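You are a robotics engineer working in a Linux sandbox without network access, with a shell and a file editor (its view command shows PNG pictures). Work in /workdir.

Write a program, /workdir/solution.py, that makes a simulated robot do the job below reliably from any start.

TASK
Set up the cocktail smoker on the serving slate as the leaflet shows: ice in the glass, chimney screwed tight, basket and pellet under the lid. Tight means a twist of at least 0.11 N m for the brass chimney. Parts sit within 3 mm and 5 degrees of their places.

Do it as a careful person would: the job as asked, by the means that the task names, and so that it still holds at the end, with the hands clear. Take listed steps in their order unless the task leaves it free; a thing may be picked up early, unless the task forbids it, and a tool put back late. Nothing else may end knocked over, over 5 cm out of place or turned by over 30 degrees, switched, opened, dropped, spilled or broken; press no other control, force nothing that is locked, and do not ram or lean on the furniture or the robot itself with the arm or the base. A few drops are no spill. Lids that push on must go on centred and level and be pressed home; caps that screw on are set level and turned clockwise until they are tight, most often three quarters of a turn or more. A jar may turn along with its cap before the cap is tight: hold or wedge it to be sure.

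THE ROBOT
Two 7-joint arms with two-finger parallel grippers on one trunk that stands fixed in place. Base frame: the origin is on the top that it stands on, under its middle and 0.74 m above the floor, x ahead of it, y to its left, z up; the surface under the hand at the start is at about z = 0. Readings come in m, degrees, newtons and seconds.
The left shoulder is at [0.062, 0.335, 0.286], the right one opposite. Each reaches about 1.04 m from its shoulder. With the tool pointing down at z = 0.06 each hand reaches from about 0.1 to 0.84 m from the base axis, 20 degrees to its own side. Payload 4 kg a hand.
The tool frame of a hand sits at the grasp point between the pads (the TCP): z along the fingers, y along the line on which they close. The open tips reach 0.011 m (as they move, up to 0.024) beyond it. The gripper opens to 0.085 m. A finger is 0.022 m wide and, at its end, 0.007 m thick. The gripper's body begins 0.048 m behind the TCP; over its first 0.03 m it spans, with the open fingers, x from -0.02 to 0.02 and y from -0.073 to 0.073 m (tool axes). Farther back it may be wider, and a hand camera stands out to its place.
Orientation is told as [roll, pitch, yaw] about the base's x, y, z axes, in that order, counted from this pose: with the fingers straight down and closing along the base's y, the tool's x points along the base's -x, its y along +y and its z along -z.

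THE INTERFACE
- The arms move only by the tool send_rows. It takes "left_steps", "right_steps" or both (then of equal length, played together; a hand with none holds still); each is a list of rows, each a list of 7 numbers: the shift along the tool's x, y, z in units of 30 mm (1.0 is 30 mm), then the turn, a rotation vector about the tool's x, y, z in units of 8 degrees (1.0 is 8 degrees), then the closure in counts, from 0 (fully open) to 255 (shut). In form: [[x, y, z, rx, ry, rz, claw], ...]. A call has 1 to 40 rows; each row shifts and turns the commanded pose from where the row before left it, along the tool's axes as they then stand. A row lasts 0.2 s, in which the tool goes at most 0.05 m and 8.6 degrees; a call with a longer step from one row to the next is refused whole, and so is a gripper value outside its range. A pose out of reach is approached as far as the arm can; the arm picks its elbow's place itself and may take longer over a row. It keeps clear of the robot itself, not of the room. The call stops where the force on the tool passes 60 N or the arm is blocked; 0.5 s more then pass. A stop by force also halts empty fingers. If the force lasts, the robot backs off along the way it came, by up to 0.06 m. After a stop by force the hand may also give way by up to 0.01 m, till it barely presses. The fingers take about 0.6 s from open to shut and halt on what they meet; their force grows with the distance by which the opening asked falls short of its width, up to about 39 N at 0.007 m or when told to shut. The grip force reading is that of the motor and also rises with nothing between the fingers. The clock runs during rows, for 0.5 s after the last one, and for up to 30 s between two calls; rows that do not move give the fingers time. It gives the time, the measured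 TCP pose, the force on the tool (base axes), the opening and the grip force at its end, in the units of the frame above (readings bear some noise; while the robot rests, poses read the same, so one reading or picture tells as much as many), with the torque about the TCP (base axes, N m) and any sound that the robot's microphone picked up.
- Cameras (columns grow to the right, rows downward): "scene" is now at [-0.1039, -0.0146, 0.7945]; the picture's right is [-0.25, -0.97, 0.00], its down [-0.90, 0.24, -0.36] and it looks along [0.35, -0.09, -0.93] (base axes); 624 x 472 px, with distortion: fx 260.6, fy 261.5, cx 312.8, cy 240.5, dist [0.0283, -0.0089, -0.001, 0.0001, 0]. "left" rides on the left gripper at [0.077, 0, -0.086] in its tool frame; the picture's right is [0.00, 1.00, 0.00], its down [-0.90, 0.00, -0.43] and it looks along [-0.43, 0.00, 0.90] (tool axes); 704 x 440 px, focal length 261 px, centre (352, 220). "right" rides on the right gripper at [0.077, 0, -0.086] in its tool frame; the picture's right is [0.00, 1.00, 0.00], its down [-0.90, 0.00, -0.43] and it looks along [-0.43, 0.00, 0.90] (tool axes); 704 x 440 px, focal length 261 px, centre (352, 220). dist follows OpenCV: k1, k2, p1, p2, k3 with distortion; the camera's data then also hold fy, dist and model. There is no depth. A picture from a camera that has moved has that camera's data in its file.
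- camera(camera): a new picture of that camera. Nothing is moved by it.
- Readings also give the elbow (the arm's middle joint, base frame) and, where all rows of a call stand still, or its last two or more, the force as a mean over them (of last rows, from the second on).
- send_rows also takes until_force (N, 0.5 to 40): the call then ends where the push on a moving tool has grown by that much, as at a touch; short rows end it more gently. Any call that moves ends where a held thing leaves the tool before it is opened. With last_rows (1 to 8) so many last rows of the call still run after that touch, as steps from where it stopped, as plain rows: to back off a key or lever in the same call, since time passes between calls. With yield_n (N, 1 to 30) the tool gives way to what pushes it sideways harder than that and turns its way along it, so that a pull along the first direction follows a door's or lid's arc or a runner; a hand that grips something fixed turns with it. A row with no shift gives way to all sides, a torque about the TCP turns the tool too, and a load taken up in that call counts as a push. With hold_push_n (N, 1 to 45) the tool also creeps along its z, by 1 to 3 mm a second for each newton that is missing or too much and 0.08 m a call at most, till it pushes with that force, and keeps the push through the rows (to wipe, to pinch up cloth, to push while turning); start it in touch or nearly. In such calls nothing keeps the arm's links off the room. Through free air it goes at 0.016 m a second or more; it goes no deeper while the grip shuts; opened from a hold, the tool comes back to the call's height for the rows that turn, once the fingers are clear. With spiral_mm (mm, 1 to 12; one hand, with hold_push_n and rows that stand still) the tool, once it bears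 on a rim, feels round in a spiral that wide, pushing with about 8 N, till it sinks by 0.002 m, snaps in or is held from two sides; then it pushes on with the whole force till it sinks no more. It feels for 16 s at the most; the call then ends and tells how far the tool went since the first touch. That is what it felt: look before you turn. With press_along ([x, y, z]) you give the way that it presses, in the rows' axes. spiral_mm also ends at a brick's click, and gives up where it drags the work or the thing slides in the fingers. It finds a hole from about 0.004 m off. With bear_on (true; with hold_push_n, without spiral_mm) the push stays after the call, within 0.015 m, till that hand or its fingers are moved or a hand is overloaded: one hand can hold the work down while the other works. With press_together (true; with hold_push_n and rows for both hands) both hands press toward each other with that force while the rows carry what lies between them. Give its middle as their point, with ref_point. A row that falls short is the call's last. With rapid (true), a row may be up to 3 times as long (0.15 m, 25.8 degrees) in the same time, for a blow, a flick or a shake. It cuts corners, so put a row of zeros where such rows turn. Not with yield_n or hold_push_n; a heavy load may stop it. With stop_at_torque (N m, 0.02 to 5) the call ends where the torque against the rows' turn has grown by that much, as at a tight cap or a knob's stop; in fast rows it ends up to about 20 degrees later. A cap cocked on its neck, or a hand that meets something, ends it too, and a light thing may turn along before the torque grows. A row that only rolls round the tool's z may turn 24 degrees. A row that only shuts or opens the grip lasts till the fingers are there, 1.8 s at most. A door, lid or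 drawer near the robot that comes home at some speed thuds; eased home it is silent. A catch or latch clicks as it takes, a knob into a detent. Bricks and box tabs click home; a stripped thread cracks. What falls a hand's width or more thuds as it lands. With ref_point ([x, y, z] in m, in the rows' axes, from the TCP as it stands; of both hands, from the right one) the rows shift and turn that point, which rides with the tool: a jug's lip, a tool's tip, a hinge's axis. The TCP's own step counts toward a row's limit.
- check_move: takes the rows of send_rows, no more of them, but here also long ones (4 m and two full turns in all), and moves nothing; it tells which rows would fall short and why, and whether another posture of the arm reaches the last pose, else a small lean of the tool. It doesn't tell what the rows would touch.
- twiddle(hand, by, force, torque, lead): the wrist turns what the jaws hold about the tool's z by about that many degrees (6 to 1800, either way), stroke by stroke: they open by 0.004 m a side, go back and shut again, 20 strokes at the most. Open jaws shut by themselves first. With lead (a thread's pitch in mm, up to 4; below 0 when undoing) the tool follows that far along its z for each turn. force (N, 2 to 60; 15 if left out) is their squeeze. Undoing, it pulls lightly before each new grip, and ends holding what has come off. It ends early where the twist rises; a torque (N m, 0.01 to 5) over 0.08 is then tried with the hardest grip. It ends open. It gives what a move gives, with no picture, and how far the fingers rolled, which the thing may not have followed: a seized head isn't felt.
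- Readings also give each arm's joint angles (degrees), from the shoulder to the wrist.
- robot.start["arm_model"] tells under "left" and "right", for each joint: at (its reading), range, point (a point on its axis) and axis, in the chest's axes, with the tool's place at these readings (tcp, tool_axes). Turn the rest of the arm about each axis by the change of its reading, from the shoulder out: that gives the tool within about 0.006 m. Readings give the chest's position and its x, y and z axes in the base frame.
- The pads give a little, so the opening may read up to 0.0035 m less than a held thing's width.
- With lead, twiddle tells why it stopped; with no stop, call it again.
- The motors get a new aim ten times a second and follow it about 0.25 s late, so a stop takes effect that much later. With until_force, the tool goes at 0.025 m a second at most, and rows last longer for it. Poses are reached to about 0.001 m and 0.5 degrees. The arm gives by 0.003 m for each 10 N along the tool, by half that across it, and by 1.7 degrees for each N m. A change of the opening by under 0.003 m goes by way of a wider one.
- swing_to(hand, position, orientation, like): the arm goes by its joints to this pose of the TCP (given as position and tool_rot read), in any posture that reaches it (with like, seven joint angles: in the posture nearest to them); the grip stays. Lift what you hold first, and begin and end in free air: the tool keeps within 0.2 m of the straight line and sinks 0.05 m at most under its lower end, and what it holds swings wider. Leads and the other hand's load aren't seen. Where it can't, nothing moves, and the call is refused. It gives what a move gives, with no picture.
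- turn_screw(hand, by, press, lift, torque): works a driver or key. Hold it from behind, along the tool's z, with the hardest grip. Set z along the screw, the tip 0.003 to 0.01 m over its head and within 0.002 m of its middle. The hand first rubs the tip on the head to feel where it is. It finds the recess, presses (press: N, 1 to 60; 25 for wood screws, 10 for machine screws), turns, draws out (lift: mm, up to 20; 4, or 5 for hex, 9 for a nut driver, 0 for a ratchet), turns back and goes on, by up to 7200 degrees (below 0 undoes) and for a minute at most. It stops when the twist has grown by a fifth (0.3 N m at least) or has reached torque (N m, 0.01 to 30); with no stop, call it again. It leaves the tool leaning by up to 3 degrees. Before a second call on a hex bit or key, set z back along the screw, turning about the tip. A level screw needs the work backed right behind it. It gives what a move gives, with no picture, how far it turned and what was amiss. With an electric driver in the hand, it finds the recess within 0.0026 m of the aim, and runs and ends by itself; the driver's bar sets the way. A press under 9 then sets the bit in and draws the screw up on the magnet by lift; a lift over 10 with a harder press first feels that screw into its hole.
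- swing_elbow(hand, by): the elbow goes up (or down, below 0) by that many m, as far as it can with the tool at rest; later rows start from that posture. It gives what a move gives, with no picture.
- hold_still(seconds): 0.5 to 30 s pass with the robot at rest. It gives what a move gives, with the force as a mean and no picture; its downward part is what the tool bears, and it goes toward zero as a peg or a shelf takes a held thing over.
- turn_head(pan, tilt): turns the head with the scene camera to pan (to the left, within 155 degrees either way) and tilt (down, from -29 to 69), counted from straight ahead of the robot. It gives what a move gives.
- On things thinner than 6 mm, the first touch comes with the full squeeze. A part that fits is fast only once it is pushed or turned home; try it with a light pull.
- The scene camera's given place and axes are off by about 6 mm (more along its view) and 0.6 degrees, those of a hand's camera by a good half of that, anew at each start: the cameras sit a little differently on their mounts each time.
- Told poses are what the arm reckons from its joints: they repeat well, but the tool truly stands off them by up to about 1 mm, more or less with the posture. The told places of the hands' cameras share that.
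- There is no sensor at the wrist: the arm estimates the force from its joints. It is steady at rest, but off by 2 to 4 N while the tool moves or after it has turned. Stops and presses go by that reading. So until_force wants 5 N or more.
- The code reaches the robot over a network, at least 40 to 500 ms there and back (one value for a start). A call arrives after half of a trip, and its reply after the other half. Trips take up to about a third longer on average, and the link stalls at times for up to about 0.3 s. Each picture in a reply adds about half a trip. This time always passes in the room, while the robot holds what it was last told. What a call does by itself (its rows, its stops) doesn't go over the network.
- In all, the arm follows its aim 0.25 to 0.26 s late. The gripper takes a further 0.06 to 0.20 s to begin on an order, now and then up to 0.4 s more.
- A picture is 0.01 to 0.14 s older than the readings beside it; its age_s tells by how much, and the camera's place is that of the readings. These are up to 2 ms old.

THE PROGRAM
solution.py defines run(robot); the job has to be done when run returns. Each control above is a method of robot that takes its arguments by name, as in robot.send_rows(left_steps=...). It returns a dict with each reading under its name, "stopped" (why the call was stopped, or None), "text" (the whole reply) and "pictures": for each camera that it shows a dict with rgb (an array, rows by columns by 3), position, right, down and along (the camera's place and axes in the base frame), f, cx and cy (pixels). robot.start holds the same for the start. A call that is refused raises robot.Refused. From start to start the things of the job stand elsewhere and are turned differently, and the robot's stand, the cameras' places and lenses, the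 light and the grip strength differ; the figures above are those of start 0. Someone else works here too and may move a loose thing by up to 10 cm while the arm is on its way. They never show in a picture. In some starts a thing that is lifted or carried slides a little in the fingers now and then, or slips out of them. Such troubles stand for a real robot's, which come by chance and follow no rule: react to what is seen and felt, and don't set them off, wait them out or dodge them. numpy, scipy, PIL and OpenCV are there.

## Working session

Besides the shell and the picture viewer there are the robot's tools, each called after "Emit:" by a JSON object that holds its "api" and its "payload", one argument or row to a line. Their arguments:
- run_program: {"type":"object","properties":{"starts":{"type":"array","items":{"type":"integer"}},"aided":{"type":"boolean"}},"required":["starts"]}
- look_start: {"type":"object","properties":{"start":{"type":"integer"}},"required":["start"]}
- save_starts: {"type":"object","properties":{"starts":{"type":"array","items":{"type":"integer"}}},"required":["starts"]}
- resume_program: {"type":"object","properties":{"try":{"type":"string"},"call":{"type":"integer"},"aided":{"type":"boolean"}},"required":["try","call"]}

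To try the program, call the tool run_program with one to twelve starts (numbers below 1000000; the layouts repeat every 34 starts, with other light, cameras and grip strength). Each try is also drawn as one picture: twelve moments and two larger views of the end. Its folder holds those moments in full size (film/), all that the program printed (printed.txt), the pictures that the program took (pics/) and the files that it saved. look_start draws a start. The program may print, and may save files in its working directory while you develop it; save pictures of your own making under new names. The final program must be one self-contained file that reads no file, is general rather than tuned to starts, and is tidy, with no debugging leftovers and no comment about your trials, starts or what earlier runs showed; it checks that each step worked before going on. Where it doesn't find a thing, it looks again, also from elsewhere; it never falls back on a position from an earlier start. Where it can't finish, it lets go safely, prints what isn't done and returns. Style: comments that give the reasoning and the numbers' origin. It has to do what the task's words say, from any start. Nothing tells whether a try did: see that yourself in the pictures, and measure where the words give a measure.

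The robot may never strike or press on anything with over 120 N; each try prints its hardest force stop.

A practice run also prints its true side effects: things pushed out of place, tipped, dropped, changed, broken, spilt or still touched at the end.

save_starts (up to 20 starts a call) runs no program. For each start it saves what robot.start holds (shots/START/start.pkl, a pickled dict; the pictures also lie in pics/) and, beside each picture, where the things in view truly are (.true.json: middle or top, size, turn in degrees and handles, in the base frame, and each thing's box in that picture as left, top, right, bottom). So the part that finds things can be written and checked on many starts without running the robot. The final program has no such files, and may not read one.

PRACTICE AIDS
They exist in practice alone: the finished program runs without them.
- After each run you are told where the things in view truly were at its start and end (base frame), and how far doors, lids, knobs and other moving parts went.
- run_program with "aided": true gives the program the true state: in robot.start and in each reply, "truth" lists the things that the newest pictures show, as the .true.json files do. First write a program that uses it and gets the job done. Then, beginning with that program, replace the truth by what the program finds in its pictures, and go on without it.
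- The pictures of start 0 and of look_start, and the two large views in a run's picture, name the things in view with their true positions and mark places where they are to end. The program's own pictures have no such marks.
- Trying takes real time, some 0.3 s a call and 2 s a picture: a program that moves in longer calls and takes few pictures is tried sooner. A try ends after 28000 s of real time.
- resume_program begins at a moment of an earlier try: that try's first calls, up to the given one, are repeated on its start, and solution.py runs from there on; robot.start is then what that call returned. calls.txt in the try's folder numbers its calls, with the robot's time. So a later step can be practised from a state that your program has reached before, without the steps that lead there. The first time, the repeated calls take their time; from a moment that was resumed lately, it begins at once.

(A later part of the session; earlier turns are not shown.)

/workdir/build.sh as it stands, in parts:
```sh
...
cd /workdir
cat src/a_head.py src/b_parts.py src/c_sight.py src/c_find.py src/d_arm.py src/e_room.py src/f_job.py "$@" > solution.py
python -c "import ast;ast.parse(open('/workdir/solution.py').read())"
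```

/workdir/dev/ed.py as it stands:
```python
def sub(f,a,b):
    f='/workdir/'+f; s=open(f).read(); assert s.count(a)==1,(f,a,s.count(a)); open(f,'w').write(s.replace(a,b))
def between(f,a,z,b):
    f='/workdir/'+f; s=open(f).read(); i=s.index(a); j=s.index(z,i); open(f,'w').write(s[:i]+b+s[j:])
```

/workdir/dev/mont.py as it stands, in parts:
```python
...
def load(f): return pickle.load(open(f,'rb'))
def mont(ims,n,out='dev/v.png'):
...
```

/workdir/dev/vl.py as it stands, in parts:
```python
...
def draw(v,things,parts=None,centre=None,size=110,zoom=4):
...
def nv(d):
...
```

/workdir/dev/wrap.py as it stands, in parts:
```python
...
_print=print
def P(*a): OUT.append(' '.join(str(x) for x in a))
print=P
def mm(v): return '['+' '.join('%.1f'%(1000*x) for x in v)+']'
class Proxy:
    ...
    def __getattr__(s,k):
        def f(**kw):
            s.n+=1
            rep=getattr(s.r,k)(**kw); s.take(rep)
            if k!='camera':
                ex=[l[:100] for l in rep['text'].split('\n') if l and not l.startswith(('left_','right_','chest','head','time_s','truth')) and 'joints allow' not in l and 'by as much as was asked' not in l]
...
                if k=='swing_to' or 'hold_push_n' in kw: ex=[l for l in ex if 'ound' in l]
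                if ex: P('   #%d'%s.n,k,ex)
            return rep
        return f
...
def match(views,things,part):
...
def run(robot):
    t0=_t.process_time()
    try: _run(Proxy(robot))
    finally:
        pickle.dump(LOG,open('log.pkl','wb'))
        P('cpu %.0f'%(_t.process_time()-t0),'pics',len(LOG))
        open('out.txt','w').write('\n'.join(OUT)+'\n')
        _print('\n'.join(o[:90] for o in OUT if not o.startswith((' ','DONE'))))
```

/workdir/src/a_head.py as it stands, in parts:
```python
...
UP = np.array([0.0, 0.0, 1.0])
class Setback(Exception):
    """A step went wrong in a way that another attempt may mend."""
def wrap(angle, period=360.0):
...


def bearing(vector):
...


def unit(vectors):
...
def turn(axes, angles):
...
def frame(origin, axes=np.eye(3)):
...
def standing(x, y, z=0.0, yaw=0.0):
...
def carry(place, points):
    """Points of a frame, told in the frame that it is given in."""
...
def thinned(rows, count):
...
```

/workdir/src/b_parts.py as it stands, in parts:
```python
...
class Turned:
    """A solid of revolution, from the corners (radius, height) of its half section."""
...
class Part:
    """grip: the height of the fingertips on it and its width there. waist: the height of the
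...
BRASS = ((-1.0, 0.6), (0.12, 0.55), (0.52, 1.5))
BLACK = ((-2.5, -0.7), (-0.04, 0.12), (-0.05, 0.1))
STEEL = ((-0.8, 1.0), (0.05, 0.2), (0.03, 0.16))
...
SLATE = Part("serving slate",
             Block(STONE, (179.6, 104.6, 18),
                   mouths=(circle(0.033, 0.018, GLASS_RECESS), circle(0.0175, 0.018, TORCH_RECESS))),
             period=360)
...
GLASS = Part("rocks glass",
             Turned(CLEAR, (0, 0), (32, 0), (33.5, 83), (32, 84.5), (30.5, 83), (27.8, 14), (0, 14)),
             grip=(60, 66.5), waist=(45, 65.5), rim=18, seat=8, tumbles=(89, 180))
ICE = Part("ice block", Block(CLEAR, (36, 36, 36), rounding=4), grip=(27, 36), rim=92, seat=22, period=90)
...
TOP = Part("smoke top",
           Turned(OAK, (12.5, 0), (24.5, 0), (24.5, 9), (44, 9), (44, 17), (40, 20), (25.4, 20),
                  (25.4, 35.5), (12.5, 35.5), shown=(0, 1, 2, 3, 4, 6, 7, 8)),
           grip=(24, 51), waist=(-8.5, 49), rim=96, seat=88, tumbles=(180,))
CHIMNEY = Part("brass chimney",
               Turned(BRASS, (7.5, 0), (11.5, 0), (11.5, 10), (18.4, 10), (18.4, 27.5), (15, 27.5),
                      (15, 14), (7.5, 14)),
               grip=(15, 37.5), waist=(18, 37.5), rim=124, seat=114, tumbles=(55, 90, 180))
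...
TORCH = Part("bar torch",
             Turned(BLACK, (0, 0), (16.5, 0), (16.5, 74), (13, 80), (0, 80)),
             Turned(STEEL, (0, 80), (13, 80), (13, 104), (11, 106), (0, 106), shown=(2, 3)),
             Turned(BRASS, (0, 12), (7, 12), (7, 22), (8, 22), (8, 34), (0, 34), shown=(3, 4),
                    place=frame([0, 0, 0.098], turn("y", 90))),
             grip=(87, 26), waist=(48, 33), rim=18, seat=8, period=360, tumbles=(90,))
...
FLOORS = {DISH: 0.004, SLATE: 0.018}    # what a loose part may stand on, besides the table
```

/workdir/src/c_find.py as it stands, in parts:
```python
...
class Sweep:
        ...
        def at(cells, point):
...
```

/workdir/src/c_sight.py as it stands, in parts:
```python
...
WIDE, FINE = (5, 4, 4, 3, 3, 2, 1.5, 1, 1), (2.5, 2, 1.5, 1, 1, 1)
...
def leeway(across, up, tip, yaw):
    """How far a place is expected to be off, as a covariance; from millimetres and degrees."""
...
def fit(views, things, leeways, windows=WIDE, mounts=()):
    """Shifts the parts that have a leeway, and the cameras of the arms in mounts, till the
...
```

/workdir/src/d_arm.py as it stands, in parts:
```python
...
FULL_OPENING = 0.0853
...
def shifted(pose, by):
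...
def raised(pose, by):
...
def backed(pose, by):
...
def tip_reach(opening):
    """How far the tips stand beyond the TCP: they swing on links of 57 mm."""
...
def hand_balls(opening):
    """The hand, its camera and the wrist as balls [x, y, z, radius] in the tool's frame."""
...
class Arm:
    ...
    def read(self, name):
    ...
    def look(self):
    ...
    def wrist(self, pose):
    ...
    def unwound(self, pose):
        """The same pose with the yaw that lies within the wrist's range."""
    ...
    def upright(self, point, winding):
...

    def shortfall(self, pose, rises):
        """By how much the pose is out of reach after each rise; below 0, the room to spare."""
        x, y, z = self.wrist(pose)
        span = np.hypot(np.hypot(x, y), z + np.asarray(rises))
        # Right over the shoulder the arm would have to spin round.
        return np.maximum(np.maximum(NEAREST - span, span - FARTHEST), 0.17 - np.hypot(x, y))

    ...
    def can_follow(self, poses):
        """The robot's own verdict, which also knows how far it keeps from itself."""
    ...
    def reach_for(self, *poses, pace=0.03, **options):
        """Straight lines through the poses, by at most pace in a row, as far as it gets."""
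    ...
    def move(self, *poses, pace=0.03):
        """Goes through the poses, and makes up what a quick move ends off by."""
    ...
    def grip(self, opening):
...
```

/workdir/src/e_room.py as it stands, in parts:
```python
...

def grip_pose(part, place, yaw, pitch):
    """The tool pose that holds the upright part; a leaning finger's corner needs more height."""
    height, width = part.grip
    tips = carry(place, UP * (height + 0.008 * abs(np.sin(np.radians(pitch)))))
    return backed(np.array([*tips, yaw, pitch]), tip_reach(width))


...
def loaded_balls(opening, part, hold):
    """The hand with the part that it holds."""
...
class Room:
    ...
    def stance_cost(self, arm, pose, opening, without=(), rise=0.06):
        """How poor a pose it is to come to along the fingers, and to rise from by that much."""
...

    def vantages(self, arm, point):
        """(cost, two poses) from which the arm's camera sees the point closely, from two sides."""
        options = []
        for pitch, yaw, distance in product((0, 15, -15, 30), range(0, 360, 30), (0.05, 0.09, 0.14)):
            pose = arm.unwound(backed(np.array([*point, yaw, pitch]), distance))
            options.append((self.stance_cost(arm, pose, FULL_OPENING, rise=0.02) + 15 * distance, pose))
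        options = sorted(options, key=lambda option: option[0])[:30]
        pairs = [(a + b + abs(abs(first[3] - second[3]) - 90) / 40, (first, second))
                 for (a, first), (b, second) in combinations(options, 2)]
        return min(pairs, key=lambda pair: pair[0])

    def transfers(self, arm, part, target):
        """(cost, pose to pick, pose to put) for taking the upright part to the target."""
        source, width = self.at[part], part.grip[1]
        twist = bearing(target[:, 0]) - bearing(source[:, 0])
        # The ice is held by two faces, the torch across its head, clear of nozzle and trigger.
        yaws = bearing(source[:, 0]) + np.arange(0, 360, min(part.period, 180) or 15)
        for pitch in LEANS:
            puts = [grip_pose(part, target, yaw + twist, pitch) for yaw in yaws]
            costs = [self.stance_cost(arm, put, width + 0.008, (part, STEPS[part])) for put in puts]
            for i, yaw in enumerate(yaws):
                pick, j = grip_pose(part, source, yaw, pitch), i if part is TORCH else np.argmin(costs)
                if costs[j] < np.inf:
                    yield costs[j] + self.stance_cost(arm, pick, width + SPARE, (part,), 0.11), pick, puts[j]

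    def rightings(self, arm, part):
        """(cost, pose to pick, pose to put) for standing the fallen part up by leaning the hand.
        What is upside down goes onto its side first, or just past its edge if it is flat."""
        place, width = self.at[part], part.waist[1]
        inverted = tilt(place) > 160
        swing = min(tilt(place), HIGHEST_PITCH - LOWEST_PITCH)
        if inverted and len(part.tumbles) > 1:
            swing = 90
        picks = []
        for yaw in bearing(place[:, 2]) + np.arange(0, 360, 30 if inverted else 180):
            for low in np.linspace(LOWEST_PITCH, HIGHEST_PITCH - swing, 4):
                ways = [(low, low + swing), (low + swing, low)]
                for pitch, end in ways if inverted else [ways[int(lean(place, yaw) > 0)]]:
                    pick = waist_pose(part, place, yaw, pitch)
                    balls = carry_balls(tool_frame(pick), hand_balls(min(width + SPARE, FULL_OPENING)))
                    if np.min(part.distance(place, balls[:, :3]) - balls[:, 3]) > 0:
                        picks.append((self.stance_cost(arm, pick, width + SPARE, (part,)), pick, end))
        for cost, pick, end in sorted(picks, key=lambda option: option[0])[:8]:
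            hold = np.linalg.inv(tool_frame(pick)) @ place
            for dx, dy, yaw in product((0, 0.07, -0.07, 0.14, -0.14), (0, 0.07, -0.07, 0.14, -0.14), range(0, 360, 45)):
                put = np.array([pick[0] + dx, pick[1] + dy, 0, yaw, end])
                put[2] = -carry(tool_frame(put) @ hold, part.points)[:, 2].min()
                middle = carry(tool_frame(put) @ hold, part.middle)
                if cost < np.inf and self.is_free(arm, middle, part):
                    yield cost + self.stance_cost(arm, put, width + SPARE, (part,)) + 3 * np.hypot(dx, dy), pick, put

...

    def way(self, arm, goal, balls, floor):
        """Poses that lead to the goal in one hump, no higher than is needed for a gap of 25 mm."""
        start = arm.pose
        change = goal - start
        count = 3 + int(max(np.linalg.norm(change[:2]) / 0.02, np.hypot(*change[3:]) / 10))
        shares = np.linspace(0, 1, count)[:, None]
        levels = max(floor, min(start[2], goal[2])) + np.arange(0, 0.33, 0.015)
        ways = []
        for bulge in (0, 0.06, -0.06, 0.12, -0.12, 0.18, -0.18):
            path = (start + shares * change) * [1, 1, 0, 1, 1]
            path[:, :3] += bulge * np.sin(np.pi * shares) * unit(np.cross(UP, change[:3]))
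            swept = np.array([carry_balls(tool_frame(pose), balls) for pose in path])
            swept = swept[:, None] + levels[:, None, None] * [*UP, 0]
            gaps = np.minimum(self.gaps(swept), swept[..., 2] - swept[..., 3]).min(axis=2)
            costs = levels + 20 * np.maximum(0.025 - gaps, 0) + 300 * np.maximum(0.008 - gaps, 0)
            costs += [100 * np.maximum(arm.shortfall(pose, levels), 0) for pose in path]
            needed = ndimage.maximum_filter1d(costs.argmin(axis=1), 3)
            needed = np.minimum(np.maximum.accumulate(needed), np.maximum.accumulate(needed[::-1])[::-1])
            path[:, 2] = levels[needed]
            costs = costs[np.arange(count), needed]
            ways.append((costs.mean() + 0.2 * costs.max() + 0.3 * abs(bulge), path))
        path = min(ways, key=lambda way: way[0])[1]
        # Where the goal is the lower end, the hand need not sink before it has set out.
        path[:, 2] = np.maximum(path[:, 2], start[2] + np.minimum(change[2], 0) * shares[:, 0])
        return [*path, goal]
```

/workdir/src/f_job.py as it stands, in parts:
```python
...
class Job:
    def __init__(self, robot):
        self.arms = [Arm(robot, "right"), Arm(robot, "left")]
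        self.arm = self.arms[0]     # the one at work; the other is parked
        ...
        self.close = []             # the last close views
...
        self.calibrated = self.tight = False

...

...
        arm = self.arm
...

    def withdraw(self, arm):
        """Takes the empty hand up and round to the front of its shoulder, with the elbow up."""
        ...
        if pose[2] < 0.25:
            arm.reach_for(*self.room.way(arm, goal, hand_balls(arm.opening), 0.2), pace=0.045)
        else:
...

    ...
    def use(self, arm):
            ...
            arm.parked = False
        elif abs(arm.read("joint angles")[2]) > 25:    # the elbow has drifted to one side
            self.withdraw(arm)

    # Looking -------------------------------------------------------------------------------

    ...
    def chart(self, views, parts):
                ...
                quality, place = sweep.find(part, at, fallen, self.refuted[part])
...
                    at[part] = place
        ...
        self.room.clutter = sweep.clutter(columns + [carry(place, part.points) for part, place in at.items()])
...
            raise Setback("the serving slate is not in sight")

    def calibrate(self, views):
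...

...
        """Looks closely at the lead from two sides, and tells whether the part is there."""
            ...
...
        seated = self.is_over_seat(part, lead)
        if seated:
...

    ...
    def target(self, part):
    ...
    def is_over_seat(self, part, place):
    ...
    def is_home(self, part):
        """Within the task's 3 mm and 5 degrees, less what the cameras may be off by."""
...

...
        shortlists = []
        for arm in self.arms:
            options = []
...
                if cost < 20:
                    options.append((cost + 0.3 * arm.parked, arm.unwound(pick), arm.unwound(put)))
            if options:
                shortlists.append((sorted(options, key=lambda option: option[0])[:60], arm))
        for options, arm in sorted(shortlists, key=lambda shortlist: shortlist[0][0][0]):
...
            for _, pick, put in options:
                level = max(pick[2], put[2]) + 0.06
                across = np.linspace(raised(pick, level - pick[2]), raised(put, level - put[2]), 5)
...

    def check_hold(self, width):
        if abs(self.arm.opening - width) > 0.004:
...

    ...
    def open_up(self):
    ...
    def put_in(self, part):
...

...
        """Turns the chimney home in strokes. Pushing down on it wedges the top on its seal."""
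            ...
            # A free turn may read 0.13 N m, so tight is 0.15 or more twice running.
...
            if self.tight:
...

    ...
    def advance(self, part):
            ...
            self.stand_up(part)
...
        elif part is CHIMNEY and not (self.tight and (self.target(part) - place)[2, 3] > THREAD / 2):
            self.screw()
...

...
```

```bash
cd /workdir; cat > dev/o.sh <<'E'
#!/bin/bash
for f in "$@"; do echo "== $f"; sed -E 's/ ttilt 0$//; s/(rocks|ice|rim|smoke|brass|mesh|wood|snuffer|bar|serving) //g; s/ F \[[^]]*\]//; s/true rel/T/; s/ moved \[[^]]*\]//; s/ +/ /g' $f/out.txt | cut -c1-150; done
E
chmod +x dev/o.sh; dev/o.sh runs/021_start3 runs/021_start10 | grep -v "^ take\|not in sight" | sed -E 's/(q0\.[0-9]+) \[[^]]*\]/\1/'
```

```text
== runs/021_start3
 seen glass r v15 1 q0.13 tilt 0.9 err[10.8 -59.2 0.1]
 seen glass r v15 27 q0.16 tilt 178.1 err[10.2 -61.3 87.3]
glass: the glass is not found; looking again
 chart glass q0.46 tilt 0 err[-1.2 -0.3 0.1]
 seen glass l v26 1 q0.47 tilt 1.5 err[-2.3 0.6 0.2]
 plan left [126. 0.] [119. 0.] cost 0.0
 put_in slate v31 q0.60 err[-0.4 -1.7 0.7] y0.6
 down [-0.1 -0.0 1.7] T[0.3 -1.3] z0.0
 seen glass l v32 1 q0.68 tilt 0.3 err[-0.5 -1.3 1.7]
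DONE glass off [0.5 -0.6 1.7] T[0.3 -1.3] z0.0 t 312.5 #116
 seen block l v34 1 q0.33 tilt 0.6 err[-2.1 -1.5 0.1] y1.0
 plan left [25. 0.] [104. 0.] cost 0.1
 put_in glass v39 q0.59 err[0.0 -1.3 1.8]
 down [0.2 0.8 -0.8] T[0.0 1.0] z38.0
 seen block l v40 1 q0.39 tilt 0.4 err[-0.3 -1.1 0.3] y0.7
 seen block l v40 20 q0.39 tilt 0.4 err[-0.3 -1.1 0.3] y0.7
DONE block off [-0.3 0.3 0.3] T[0.0 0.0] z0.0 t 387.7 #151
 seen seal l v42 1 q0.68 tilt 0.8 err[-0.9 -1.6 0.4]
 plan left [105. 0.] [119. 0.] cost 0.0
 put_in glass v47 q0.44 err[0.1 -1.4 0.2]
 down [0.2 -0.4 0.7] T[0.0 0.0] z0.0
 seen seal l v48 1 q0.77 tilt 0.4 err[-0.8 -1.4 1.0]
DONE seal off [0.4 -0.3 1.0] T[1.0 0.0] z0.0 t 459.6 #185
 seen top l v50 1 q0.59 tilt 0.3 err[-0.1 -1.7 0.6]
 plan left [39. 0.] [119. 0.] cost 0.2
 put_in seal v55 q0.72 err[-0.7 -1.3 1.1]
 down [-1.0 -0.2 0.7] T[-1.0 0.0] z0.0
 seen top l v56 1 q0.64 tilt 0.4 err[-0.8 -1.5 0.3]
DONE top off [-1.1 -0.1 0.3] T[-1.0 0.0] z0.0 t 531.8 #220
 seen chimney l v58 1 q0.45 tilt 0.2 err[-0.8 -1.7 0.1]
 plan left [214. -10.] [119. -10.] cost 0.8
 put_in top v63 q0.67 err[-0.7 -2.2 0.9]
 down [-0.2 0.2 0.9] T[0.0 0.0] z5.0
 seen chimney l v64 1 q0.56 tilt 0.3 err[-0.5 -1.3 -0.3]
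 twists [ 0.01 0. 0.05 0.02 0. -0.06 0.05 0.16 0.16]
 seen chimney l v66 1 q0.57 tilt 0.2 err[-0.6 -1.2 0.9]
DONE chimney off [-0.1 0.2 -3.6] T[0.0 0.0] z0.0 t 772.3 #336
 seen basket l v68 1 q0.55 tilt 0.5 err[-0.1 -0.9 0.0]
 plan left [233. 0.] [119. 0.] cost 0.5
 put_in chimney v73 q0.47 err[-0.5 -1.4 1.6]
 down [0.0 -0.2 0.6] T[0.0 0.0] z0.0
 seen basket l v74 1 q0.58 tilt 1.4 err[-1.0 -1.4 0.9]
DONE basket off [-0.5 -0.1 0.9] T[0.0 0.0] z0.0 t 856.4 #371
 seen pellet l v76 1 q0.67 tilt 0.3 err[-0.8 -1.3 0.1]
 plan left [127. 0.] [119. 0.] cost 0.0
 put_in basket v81 q0.62 err[-0.8 -1.3 1.6]
 down [0.2 -0.1 0.3] T[0.0 -1.0] z0.0
 seen pellet l v82 1 q0.61 tilt 0.3 err[-0.7 -1.0 0.2]
DONE pellet off [-0.1 -0.1 0.2] T[0.0 -1.0] z0.0 t 940.6 #407
 seen lid l v84 1 q0.45 tilt 0.1 err[-0.6 -0.9 0.1]
 #418 check_move ['left hand would fall short: row 4, 6 (row 4: joint 4 at its end (1 is at the shoulder); short by 0.0']
 #419 check_move ['left hand would fall short: row 4, 6 (row 4: joint 4 at its end (1 is at the shoulder); short by 0.0']
 #420 check_move ['left hand would fall short: row 4, 6 (row 4: joint 4 at its end (1 is at the shoulder); short by 0.0']
 plan left [113. 10.] [104. 10.] cost 0.5
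 put_in top v89 q0.77 err[-0.4 -1.1 1.4]
 down [0.4 -1.0 0.6] T[1.0 -1.0] z0.0
 seen lid l v90 1 q0.53 tilt 0.1 err[-0.0 -1.2 1.0]
DONE lid off [0.4 -0.6 1.0] T[0.0 -1.0] z0.0 t 1034.5 #448
 seen torch l v92 1 q0.32 tilt 0.3 err[-0.6 -1.5 0.2] y-3.8
 plan left [115. 25.] [14. 25.] cost 1.3
 SLID v96 q0.33 [0.2 0.1 3.2] err[-0.1 -1.5 0.4] y-1.5 ttilt 1
 SLID v97 q0.28 [0.2 0.2 1.8] err[0.8 -1.1 -2.1] y0.3
 put_in slate v97 q0.61 err[0.4 -1.6 0.6] y0.4
 down [0.6 -0.0 -1.6] T[1.4 -0.5] z0.0
 seen torch l v98 1 q0.34 tilt 0.5 err[-0.9 -1.7 0.7] y-2.1
 seen torch l v98 20 q0.34 tilt 0.5 err[-0.9 -1.7 0.7] y-2.1
DONE torch off [0.2 -0.9 0.7] T[1.4 -0.5] z0.0 t 1127.2 #486
The smoker is set up.
cpu 69 pics 100
== runs/021_start10
 chart block q0.36 tilt 0 err[-0.1 -0.2 0.1] y-3.0
 seen glass r v51 1 q0.67 tilt 0.3 err[-0.6 -0.3 0.4]
 plan left [80. 0.] [106. 0.] cost 0.0
 put_in slate v56 q0.66 err[0.5 0.3 -0.1] y-0.3
 down [-0.2 0.1 1.2] T[0.5 0.0] z0.0
 seen glass l v57 1 q0.77 tilt 0.3 err[0.1 -0.0 0.9]
DONE glass off [-0.2 -0.2 0.9] T[0.5 0.0] z0.0 t 452.8 #188
 seen block l v59 1 q0.49 tilt 1.2 err[0.2 -0.2 0.1] y-1.2
 plan left [91. 0.] [91. 0.] cost 0.0
 put_in glass v64 q0.64 err[0.4 -0.5 1.0]
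 down [0.7 0.5 -0.7] T[1.0 0.0] z39.0
 seen block l v65 1 q0.34 tilt 0.4 err[-0.2 -0.8 1.1] y-2.4
 seen block l v65 20 q0.36 tilt 0.2 err[1.0 -0.4 -0.5] y1.6
DONE block off [-1.4 -0.4 -0.5] T[-2.0 0.0] z0.0 t 534.7 #227
 seen seal l v67 1 q0.68 tilt 0.0 err[0.5 0.1 0.1]
 plan left [90. 0.] [106. 0.] cost 0.0
 put_in glass v72 q0.46 err[0.7 -0.1 -0.8]
 down [-0.0 0.2 0.2] T[0.0 0.0] z0.0
 seen seal l v73 1 q0.81 tilt 0.5 err[-0.1 0.5 -0.4]
DONE seal off [0.1 0.2 -0.4] T[0.0 0.0] z0.0 t 618.4 #266
top: the top is not where it was; looking again
 chart top q0.63 tilt 0 err[-0.5 0.5 0.1]
 seen top r v86 1 q0.60 tilt 0.2 err[-0.6 0.6 -0.1]
 plan left [107. 0.] [106. 0.] cost 0.0
 put_in seal v91 q0.83 err[0.1 0.2 0.2]
 down [-0.2 0.3 -0.1] T[0.0 0.0] z0.0
 seen top l v92 1 q0.69 tilt 0.4 err[0.1 0.3 -0.4]
DONE top off [-0.1 0.2 -0.4] T[0.0 0.0] z0.0 t 776.0 #338
 seen chimney l v94 1 q0.55 tilt 0.4 err[0.4 0.6 -0.1]
 #345 check_move ['left hand would fall short: row 1, 2, 3, 4, 5, 6, 7, 8, 9, 10, 11 (row 1: the arm would meet the rob']
 #346 check_move ['left hand would fall short: row 2, 3, 4, 5, 6, 7, 8, 9, 10, 11 (row 2: the arm would meet the other ']
 #347 check_move ['left hand would fall short: row 1, 2, 3, 4, 5, 6, 7, 8, 9, 10, 11 (row 1: the arm would meet the rob']
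 #348 check_move ['left hand would fall short: row 1, 2, 3, 4, 5, 6, 7, 8, 9, 10, 11 (row 1: the arm would meet the rob']
 #349 check_move ['left hand would fall short: row 2, 3, 4, 5, 6, 7, 8, 9, 10, 11 (row 2: the arm would meet the other ']
 #350 check_move ['left hand would fall short: row 1, 2, 3, 4, 5, 6, 7, 8, 9, 10, 11 (row 1: the arm would meet the rob']
 #351 check_move ['left hand would fall short: row 1, 2, 3, 4, 5, 6, 7, 8, 9, 10, 11 (row 1: the arm would meet the oth']
 #352 check_move ['left hand would fall short: row 1, 2, 3, 4, 5, 6, 7, 8, 9, 10, 11 (row 1: the arm would meet the rob']
 #353 check_move ['left hand would fall short: row 1, 2, 3, 4, 5, 6, 7, 8, 9, 10, 11 (row 1: the arm would meet the oth']
 #354 check_move ['left hand would fall short: row 1, 2, 3, 4, 5, 6, 7, 8, 9, 10, 11 (row 1: the arm would meet the rob']
 #355 check_move ['left hand would fall short: row 1, 2, 3, 4, 5, 6, 7, 8, 9, 10, 11 (row 1: the arm would meet the oth']
 #356 check_move ['left hand would fall short: row 1, 2, 3, 4, 5, 6, 7, 8, 9, 10, 11 (row 1: the arm would meet the oth']
 #357 check_move ['left hand would fall short: row 1, 2, 3, 4, 5, 6, 7, 8, 9, 10, 11 (row 1: the arm would meet the rob']
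 #358 check_move ['left hand would fall short: row 1, 2, 3, 4, 5, 6, 7, 8, 9, 10, 11 (row 1: the arm would meet the oth']
 #359 check_move ['left hand would fall short: row 1, 2, 3, 4, 5, 6, 7, 8, 9, 10 (row 1: the arm would meet the other a']
 #360 check_move ['left hand would fall short: row 1, 2, 3, 4, 5, 6, 7, 8, 9, 10, 11 (row 1: the arm would meet the rob']
 #361 check_move ['left hand would fall short: row 1, 2, 3, 4, 5, 6, 7, 8, 9, 10, 11 (row 1: the arm would meet the rob']
 #362 check_move ['left hand would fall short: row 1, 2, 3, 4, 5, 6, 7, 8, 9, 10 (row 1: the arm would meet the other a']
 #363 check_move ['left hand would fall short: row 1, 2, 3, 4, 5, 6, 7, 8, 9, 10, 11 (row 1: the arm would meet the rob']
 #364 check_move ['left hand would fall short: row 1, 2, 3, 4, 5, 6, 7, 8, 9, 10, 11 (row 1: the arm would meet the rob']
 #365 check_move ['left hand would fall short: row 1, 2, 3, 4, 5, 6, 7, 8, 9, 10, 11 (row 1: the arm would meet the rob']
 #366 check_move ['left hand would fall short: row 1, 2, 3, 4, 5, 6, 7, 8, 9, 10, 11 (row 1: the arm would meet the rob']
 #367 check_move ['left hand would fall short: row 1, 2, 3, 4, 5, 6, 7, 8, 9, 10, 11 (row 1: the arm would meet the oth']
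 #368 check_move ['left hand would fall short: row 1, 2, 3, 4, 5, 6, 7, 8, 9, 10 (row 1: the arm would meet the other a']
 #369 check_move ['left hand would fall short: row 1, 2, 3, 4, 5, 6, 7, 8, 9, 10, 11 (row 1: the arm would meet the rob']
 #370 check_move ["left hand would fall short: row 2, 3, 4, 5, 6, 7, 8, 9, 10, 11 (row 2: the arm would meet the robot'"]
 #371 check_move ['left hand would fall short: row 2, 3, 4, 5, 6, 7, 8, 9, 10, 11 (row 2: the arm would meet the other ']
 #372 check_move ['left hand would fall short: row 1, 2, 3, 4, 5, 6, 7, 8, 9, 10, 11 (row 1: the arm would meet the rob']
 plan left [79. 30.] [106. 30.] cost 3.2
 SLID v98 q0.50 [-0.1 0.2 -0. ] err[-0.5 -0.4 1.0]
 put_in top v99 q0.78 err[0.1 0.1 -0.0]
 down [-0.1 -0.6 1.4] T[0.0 0.0] z5.0
 seen chimney l v100 1 q0.58 tilt 0.1 err[0.2 -0.1 -0.5]
 twists [-0.02 0.02 0.05 -0.21 -0.05 -0.2 0.02 0.13 -0.06 -0.08 0.31 0.21]
 seen chimney l v102 1 q0.60 tilt 0.1 err[0.1 0.1 0.0]
DONE chimney off [-0.0 0.1 -4.5] T[0.0 0.0] z0.0 t 1055.7 #502
 seen basket l v104 1 q0.45 tilt 0.7 err[-0.0 0.2 0.0]
 #510 send_rows ['left hand out of reach, approached as far as the arm can: row 3 (row 3: joint 4 at its end (1 is at ']
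 plan right [245. 0.] [211. 0.] cost 0.1
 put_in chimney v109 q0.53 err[-1.8 0.2 -1.0]
 down [0.3 -0.2 0.5] T[-1.0 0.0] z0.0
 seen basket r v110 1 q0.53 tilt 0.8 err[-1.0 0.0 0.1]
DONE basket off [-0.5 -0.4 0.1] T[-1.0 0.0] z0.0 t 1136.5 #541
 seen pellet l v112 1 q0.63 tilt 0.5 err[0.5 0.6 -0.0]
 #550 send_rows ['left hand out of reach, approached as far as the arm can: row 12 (row 12: joint 6 at its end (1 is a']
 #552 check_move ['left hand would fall short: row 7, 8, 9, 10, 11 (row 7: the arm would meet the other arm; short by 0']
 #553 check_move ['left hand would fall short: row 7, 8, 9, 10, 11 (row 7: the arm would meet the other arm; short by 0']
 #554 check_move ['left hand would fall short: row 7, 8, 9, 10, 11 (row 7: the arm would meet the other arm; short by 0']
 #555 check_move ['left hand would fall short: row 7, 8, 9, 10, 11 (row 7: the arm would meet the other arm; short by 0']
 #556 check_move ['left hand would fall short: row 7, 8, 9, 10, 11 (row 7: the arm would meet the other arm; short by 0']
 plan left [246. -25.] [181. -25.] cost 2.5
 put_in basket v117 q0.57 err[0.6 -0.5 0.7]
 down [0.2 0.4 -0.6] T[1.0 0.0] z0.0
 seen pellet l v118 1 q0.67 tilt 0.6 err[-0.0 -0.1 -0.6]
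DONE pellet off [0.5 0.4 -0.6] T[1.0 0.0] z0.0 t 1238.6 #586
 seen lid l v120 1 q0.56 tilt 0.1 err[0.4 -0.1 0.1]
 plan left [119. 0.] [106. 0.] cost 0.0
 put_in top v125 q0.79 err[-0.1 0.1 0.1]
 down [0.1 -0.2 0.2] T[0.0 0.0] z0.0
 seen lid l v126 1 q0.57 tilt 0.1 err[0.2 -0.2 0.1]
DONE lid off [0.1 -0.2 0.1] T[0.0 0.0] z0.0 t 1321.8 #621
 seen torch r v128 1 q0.45 tilt 0.3 err[-1.3 1.1 0.2] y-1.0
 plan right [203. -25.] [181. -25.] cost 1.4
 put_in slate v133 q0.74 err[-1.6 0.3 -0.4] y-0.3
 down [0.2 0.6 1.0] T[0.2 -0.0] z0.0
 seen torch r v134 1 q0.42 tilt 0.7 err[-1.5 1.1 1.4] y0.1
DONE torch off [0.3 0.9 1.4] T[0.2 -0.0] z0.0 t 1385.6 #655
The smoker is set up.
cpu 88 pics 136
```

```bash
cd /workdir; export OMP_NUM_THREADS=1; cat > dev/t20.py <<'E'
from vl import *
L=load('runs/021_start3/log.pkl'); ims=[]
for i in (92,93,94,95,98,99):
    v=nv(L[i]); at=nv(L[94 if i<95 else i]).at
    if v.held: at[TORCH]=v.hp
    c=carry(at[TORCH],[.005,0,.085])
    ims.append(draw(v,at,[TORCH],c,160,3))
mont(ims,3)
E
python dev/t20.py
```

```text
(no output)
```

View /workdir/dev/v.png

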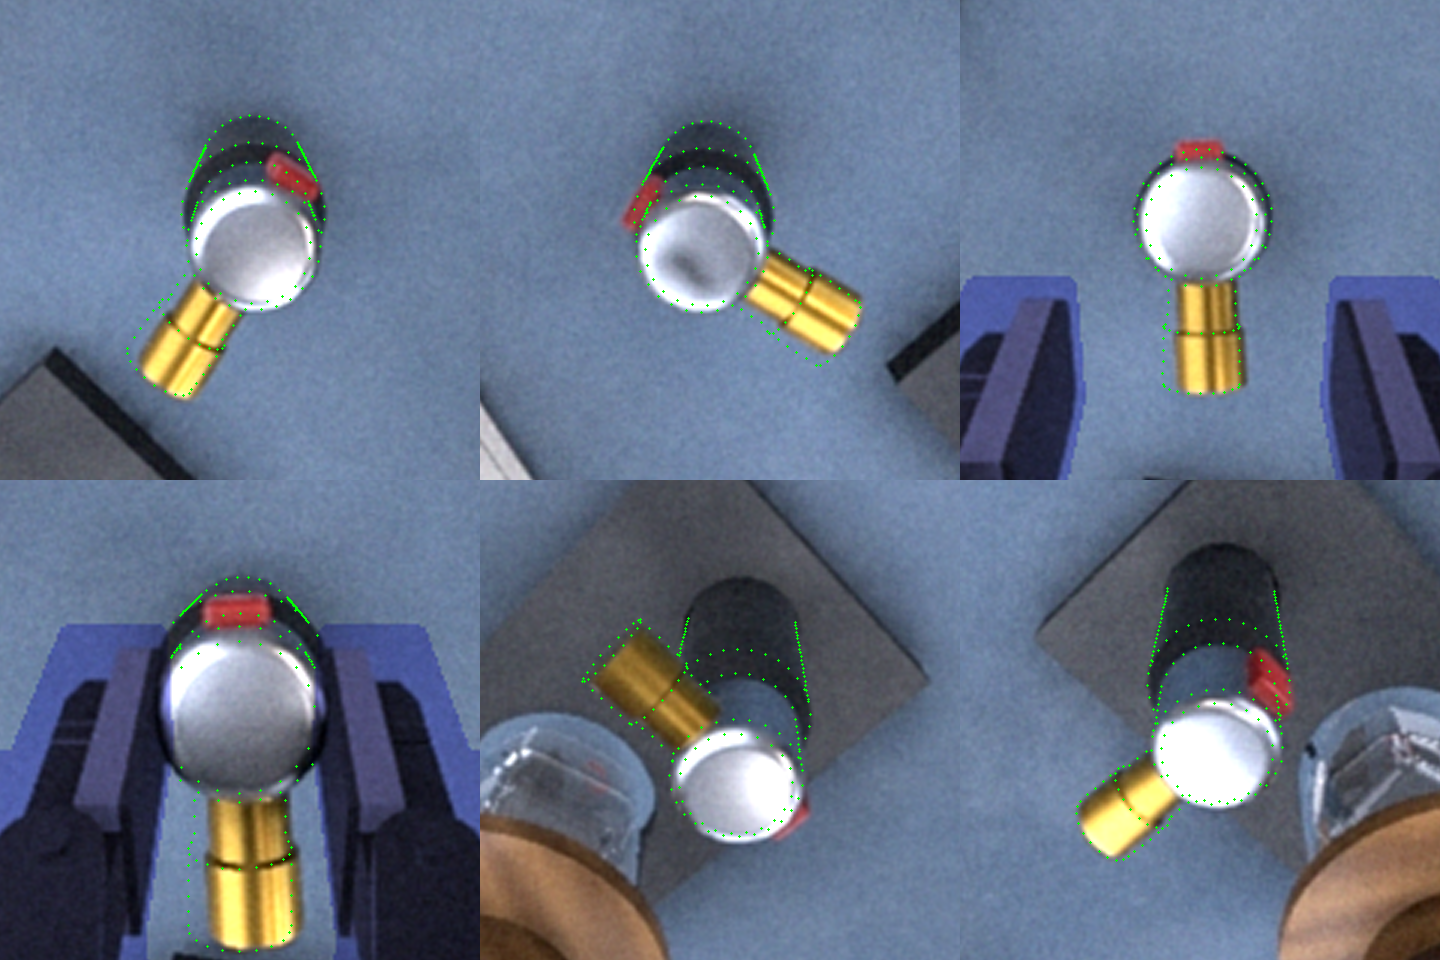

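```bash
cd /workdir; export OMP_NUM_THREADS=1; cat > dev/t23.py <<'E'
from vl import *
S=[]
for f in ('019_start0','021_start3','021_start10'):
    L=load(f'runs/{f}/log.pkl'); I=[i for i,d in enumerate(L) if d['part']=='bar torch']
    for J,z in ((I[:3],0),(I[3:4],0),(I[-2:],.008)):
        V=[nv(L[i]) for i in J]; at=dict(V[-1].at); pl=V[-1].hp if V[-1].held else at.pop(TORCH)
        S.append((V,at,standing(*pl[:2,3],z,V[-1].d['truth']['bar torch']['yaw'])))
def mk(p):
    rb,zb,rs,zs,rh,zh,rn,ln,rt,lt,zn=p
    return Part("bar torch",Turned(BLACK,(0,0),(rb,0),(rb,zb),(rs,zs),(0,zs)),Turned(STEEL,(0,zs),(rh,zs),(rh,zh),(11,106),(0,106),shown=(2,)),
      Turned(BRASS,(0,12),(rn,12),(rn,ln),(rt,ln),(rt,lt),(0,lt),shown=(3,4),place=frame([0,0,zn/1000],turn("y",90))),period=360)
def ev(p,pr=0):
    G=mk(p); tot=[]
    for V,at,pl in S:
        t=fit(V,{**at,G:pl},{G:leeway(2,.05,.3,5)},FINE); tot.append(match(V,t,G))
        if pr: print('%.2f y%.1f'%(tot[-1],wrap(bearing(t[G][:,0])-bearing(pl[:,0]))),end=' | ')
    return np.mean(tot)
p=np.array([16.5,74,13,80,13,104,6,22,7,34,98.]); st=np.array([.3,1.5,.5,1.5,.3,.6,.3,.4,.3,.4,1]); b=ev(p,1); print(b)
for it in range(2):
    for k in range(len(p)):
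        for sg in (1,-1):
            while 1:
                q=p.copy(); q[k]+=sg*st[k]; e=ev(q)
                if e>b+.001: p,b=q,e
                else: break
    print(p,b); st/=2
ev(p,1)
E
python dev/t23.py
```

```text
0.49 y1.5 | 0.49 y0.4 | 0.46 y-1.3 | 0.36 y-0.3 | 0.36 y-1.1 | 0.37 y-0.7 | 0.51 y-1.4 | 0.58 y-0.5 | 0.43 y-0.5 | 0.4487490525037781
[ 16.2  75.5  12.   80.   13.  103.4   6.   23.2   7.   34.   98. ] 0.4845410082251001
[ 16.2   75.5   12.    80.75  13.   103.4    6.    23.2    7.    34.    98.  ] 0.4855442509021464
0.51 y1.3 | 0.51 y0.5 | 0.48 y-1.2 | 0.40 y-0.9 | 0.41 y-0.6 | 0.40 y0.0 | 0.59 y-1.1 | 0.58 y-0.2 | 0.49 y-0.7 | 
```

```bash
cd /workdir/dev; python - <<'E'
from ed import *
between('src/b_parts.py','             Turned(BLACK','                    place=frame','''             Turned(BLACK, (0, 0), (16.2, 0), (16.2, 75.5), (12, 80.5), (0, 80.5)),
             Turned(STEEL, (0, 80.5), (13, 80.5), (13, 103.4), (11, 106), (0, 106), shown=(2,)),
             Turned(BRASS, (0, 12), (6, 12), (6, 23.2), (7, 23.2), (7, 34), (0, 34), shown=(3, 4),
''')
sub('src/d_arm.py','''    def shortfall(self''','''    def arc(self, start, goal):
        """Poses on to the goal by which the wrist keeps its distance round the shoulder."""
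        (x0, y0, _), (x1, y1, _) = self.wrist(start), self.wrist(goal)
        poses = np.linspace(start, goal, 5)
        for pose, radius in zip(poses, np.linspace(np.hypot(x0, y0), np.hypot(x1, y1), 5)):
            out = self.wrist(pose)[:2]
            pose[:2] += radius * unit(out) - out
        return poses[1:]

    def shortfall(self''')
between('src/e_room.py','    def vantages','    def transfers','''    def vantages(self, arm, point):
        """(cost, pose) from which the arm's camera sees the point closely."""
        for pitch, yaw, distance in product((0, 15, -15, 30), range(0, 360, 30), (0.05, 0.09, 0.14)):
            pose = arm.unwound(backed(np.array([*point, yaw, pitch]), distance))
            yield self.stance_cost(arm, pose, FULL_OPENING, rise=0.02) + 15 * distance, pose

''')
between('src/e_room.py','    def way(','        start = arm.pose','''    def ways(self, arm, goal, balls, floor):
        """Lists of poses that lead to the goal, best first: each in one hump, no higher than is
        needed for a gap of 25 mm."""
''')
s=open('/workdir/src/e_room.py').read()
s=s[:s.index('            path[:, 2] = levels[needed]')]+'''            # Where the goal is the lower end, the hand sinks no faster than evenly.
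            path[:, 2] = np.maximum(levels[needed], start[2] + min(change[2], 0) * shares[:, 0])
            costs = costs[np.arange(count), needed]
            ways.append((costs.mean() + 0.2 * costs.max() + 0.3 * abs(bulge), np.vstack([path, goal])))
        return [way for _, way in cheapest(ways)]
'''
s=s.replace("sorted(picks, key=lambda option: option[0])[:8]","cheapest(picks)[:8]")
s=s.replace('''def grip_pose(''','''def cheapest(options, limit=np.inf):
    return sorted((option for option in options if option[0] < limit), key=lambda option: option[0])


def grip_pose(''').replace("if cost < np.inf and self.is_free","if self.is_free")
open('/workdir/src/e_room.py','w').write(s)
between('src/f_job.py','    def travel','    def withdraw','''    def way(self, arm, goal, floor):
        balls = loaded_balls(arm.opening, self.held, self.hold) if self.held else hand_balls(arm.opening)
        ways = self.room.ways(arm, goal, balls, floor)
        return next((way for way in ways if arm.can_follow(thinned(way, 20))), ways[0])

    def travel(self, goal):
        arm, width = self.arm, self.arm.opening
        if self.held:
            # Low, so that the part has not far to fall should it slip.
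            arm.move(*self.way(arm, goal, 0))
            self.check_hold(width)
        else:
            # On a long way the hand keeps above all loose parts, in case one has been moved.
            arm.move(*self.way(arm, goal, 0.15 * (np.linalg.norm((goal - arm.pose)[:2]) > 0.08)), pace=0.045)

''')
sub('src/f_job.py','self.room.way(arm, goal, hand_balls(arm.opening), 0.2)','self.way(arm, goal, 0.2)')
sub('src/f_job.py','if quality > (0.45 if part in FLOORS else 0.2):','if quality > (0.45 if part in FLOORS else 0.2) * self.calibrated:')
sub('src/f_job.py','''        if SLATE not in at:
''','''        if SLATE not in at:
            self.calibrated = False
''')
between('src/f_job.py','    def inspect','        seated = self','''    def look_closely(self, point, arms):
        """Two views of the point, a quarter turn apart if that can be."""
        for arm, options in self.shortlists(arms, lambda arm: self.room.vantages(arm, point), 3):
            self.close = []
            for apart, weight in ((0, 0.002), (90, 0.025)):
                here = arm.pose
                ranked = cheapest((cost + weight * abs(abs(pose[3] - here[3]) - apart), pose) for cost, pose in options)
                for _, pose in ranked[:25]:
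                    if arm.can_follow(arm.arc(here, pose)):
                        self.travel(pose)
                        self.close.append(self.look())
                        break
            if self.close:
                return
        raise Setback("neither hand can come close")

    def inspect(self, part, lead, arms):
        """Looks closely at the lead, and tells whether the part is there."""
        top = carry(lead, part.middle) * [1, 1, 0] + UP * carry(lead, part.points)[:, 2].max()
        self.look_closely(top, arms)
''')
sub('src/f_job.py','''    # Looking ---''','''    def shortlists(self, arms, planner, changeover):
        """Puts to work, in turn, the arms that have options, and gives them with these."""
        lists = {arm: cheapest(planner(arm), 20) for arm in arms}
        for _, arm in cheapest((lists[arm][0][0] + changeover * arm.parked, arm) for arm in arms if lists[arm]):
            self.use(arm)
            yield arm, lists[arm]

    # Looking ---''')
between('src/f_job.py','    def choose','    def check_hold','''    def choose(self, part, planner):
        """The best (pick, put) that an arm can follow; that arm is then at work."""
        def untried(arm):
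            for cost, pick, put in planner(arm):
                cost += 0.5 * sum(arm is other and abs(wrap(pick[3] - yaw)) < 20 for other, yaw in self.tried[part])
                yield cost, arm.unwound(pick), arm.unwound(put)

        for arm, options in self.shortlists(self.arms, untried, 0.3):
            for _, pick, put in options[:80]:
                lifted, over = raised(pick, 0.04), raised(put, 0.05)
                if arm.can_follow([*arm.arc(arm.pose, backed(pick, 0.04)), pick, lifted, *arm.arc(lifted, over), put]):
                    return pick, put
        raise Setback(f"neither hand can get at the {part.name}")

''')
sub('src/f_job.py','''    def screw(self):''','''    def centre_ice(self):
        """The fingers cannot grip the ice in the glass; shut, they slide it by its top."""
        arm, place = self.arm, self.room.at[ICE]
        poses = [arm.upright(place[:3, 3] + UP * (ICE.height + tip_reach(0)), by) for by in range(-120, 121, 30)]
        pose = min(poses, key=lambda pose: self.room.stance_cost(arm, pose, 0, (ICE, GLASS)))
        self.nudges += 1
        arm.grip(0)
        self.travel(raised(pose, 0.05))
        arm.reach_for(raised(pose, -0.005), pace=0.002, until_force=5)
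        if abs(arm.pose[2] - pose[2]) < 0.005:
            arm.reach_for(shifted(arm.pose, (self.target(ICE) - place)[:3, 3] * [1, 1, 0]), pace=0.0005, hold_push_n=6)
        arm.reach_for(raised(arm.pose, 0.05), pace=0.01)
        self.open_up()

    def screw(self):''')
sub('src/f_job.py','''        elif not self.is_home(part):
            self.put_in(part)
''','''        elif part is ICE and self.is_over_seat(ICE, place):
            if self.is_home(ICE) or self.nudges == 3:
                self.done.append(ICE)
            else:
                self.centre_ice()
        elif not self.is_home(part):
            self.put_in(part)
''')
sub('src/f_job.py','self.surveys = 0','self.surveys = self.nudges = 0')
sub('src/f_job.py','[2]) > 25:','[2]) > 30:')
sub('src/f_job.py','self.tight = by == 12 and min(twists[-2:]) > 0.15','self.tight = len(twists) > 13 and min(twists[-2:]) > 0.15; P("  stroke",by,gripping,arm.read("moment")[2],round(twists[-1],2),[round(TR[p.name]["yaw"]) for p in (CHIMNEY,TOP,GLASS)],wrap(TR[CHIMNEY.name]["yaw"]-TR[TOP.name]["yaw"]))')
sub('dev/wrap.py',"if k=='check_move': ex=[l for l in ex if 'fall short' in l][:1]","""if k=='check_move':
                    ex=[l[l.index('(row'):][:45] for l in rep['text'].split('\\n') if 'fall short' in l][:1]
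                    if ex and 'check_move' in OUT[-1]: OUT[-1]+='+'; ex=[]""")
sub('dev/wrap.py',"OUT=[];","OUT=[' '];")
sub('dev/wrap.py',"_print('\\n'.join(o[:90] for o in OUT if not o.startswith((' ','DONE'))))","_print('\\n'.join([o[:70] for o in OUT if not o.startswith((' ','DONE'))][-7:]))")
E
cd ..; ./build.sh dev/wrap.py
```

```text
(no output)
```

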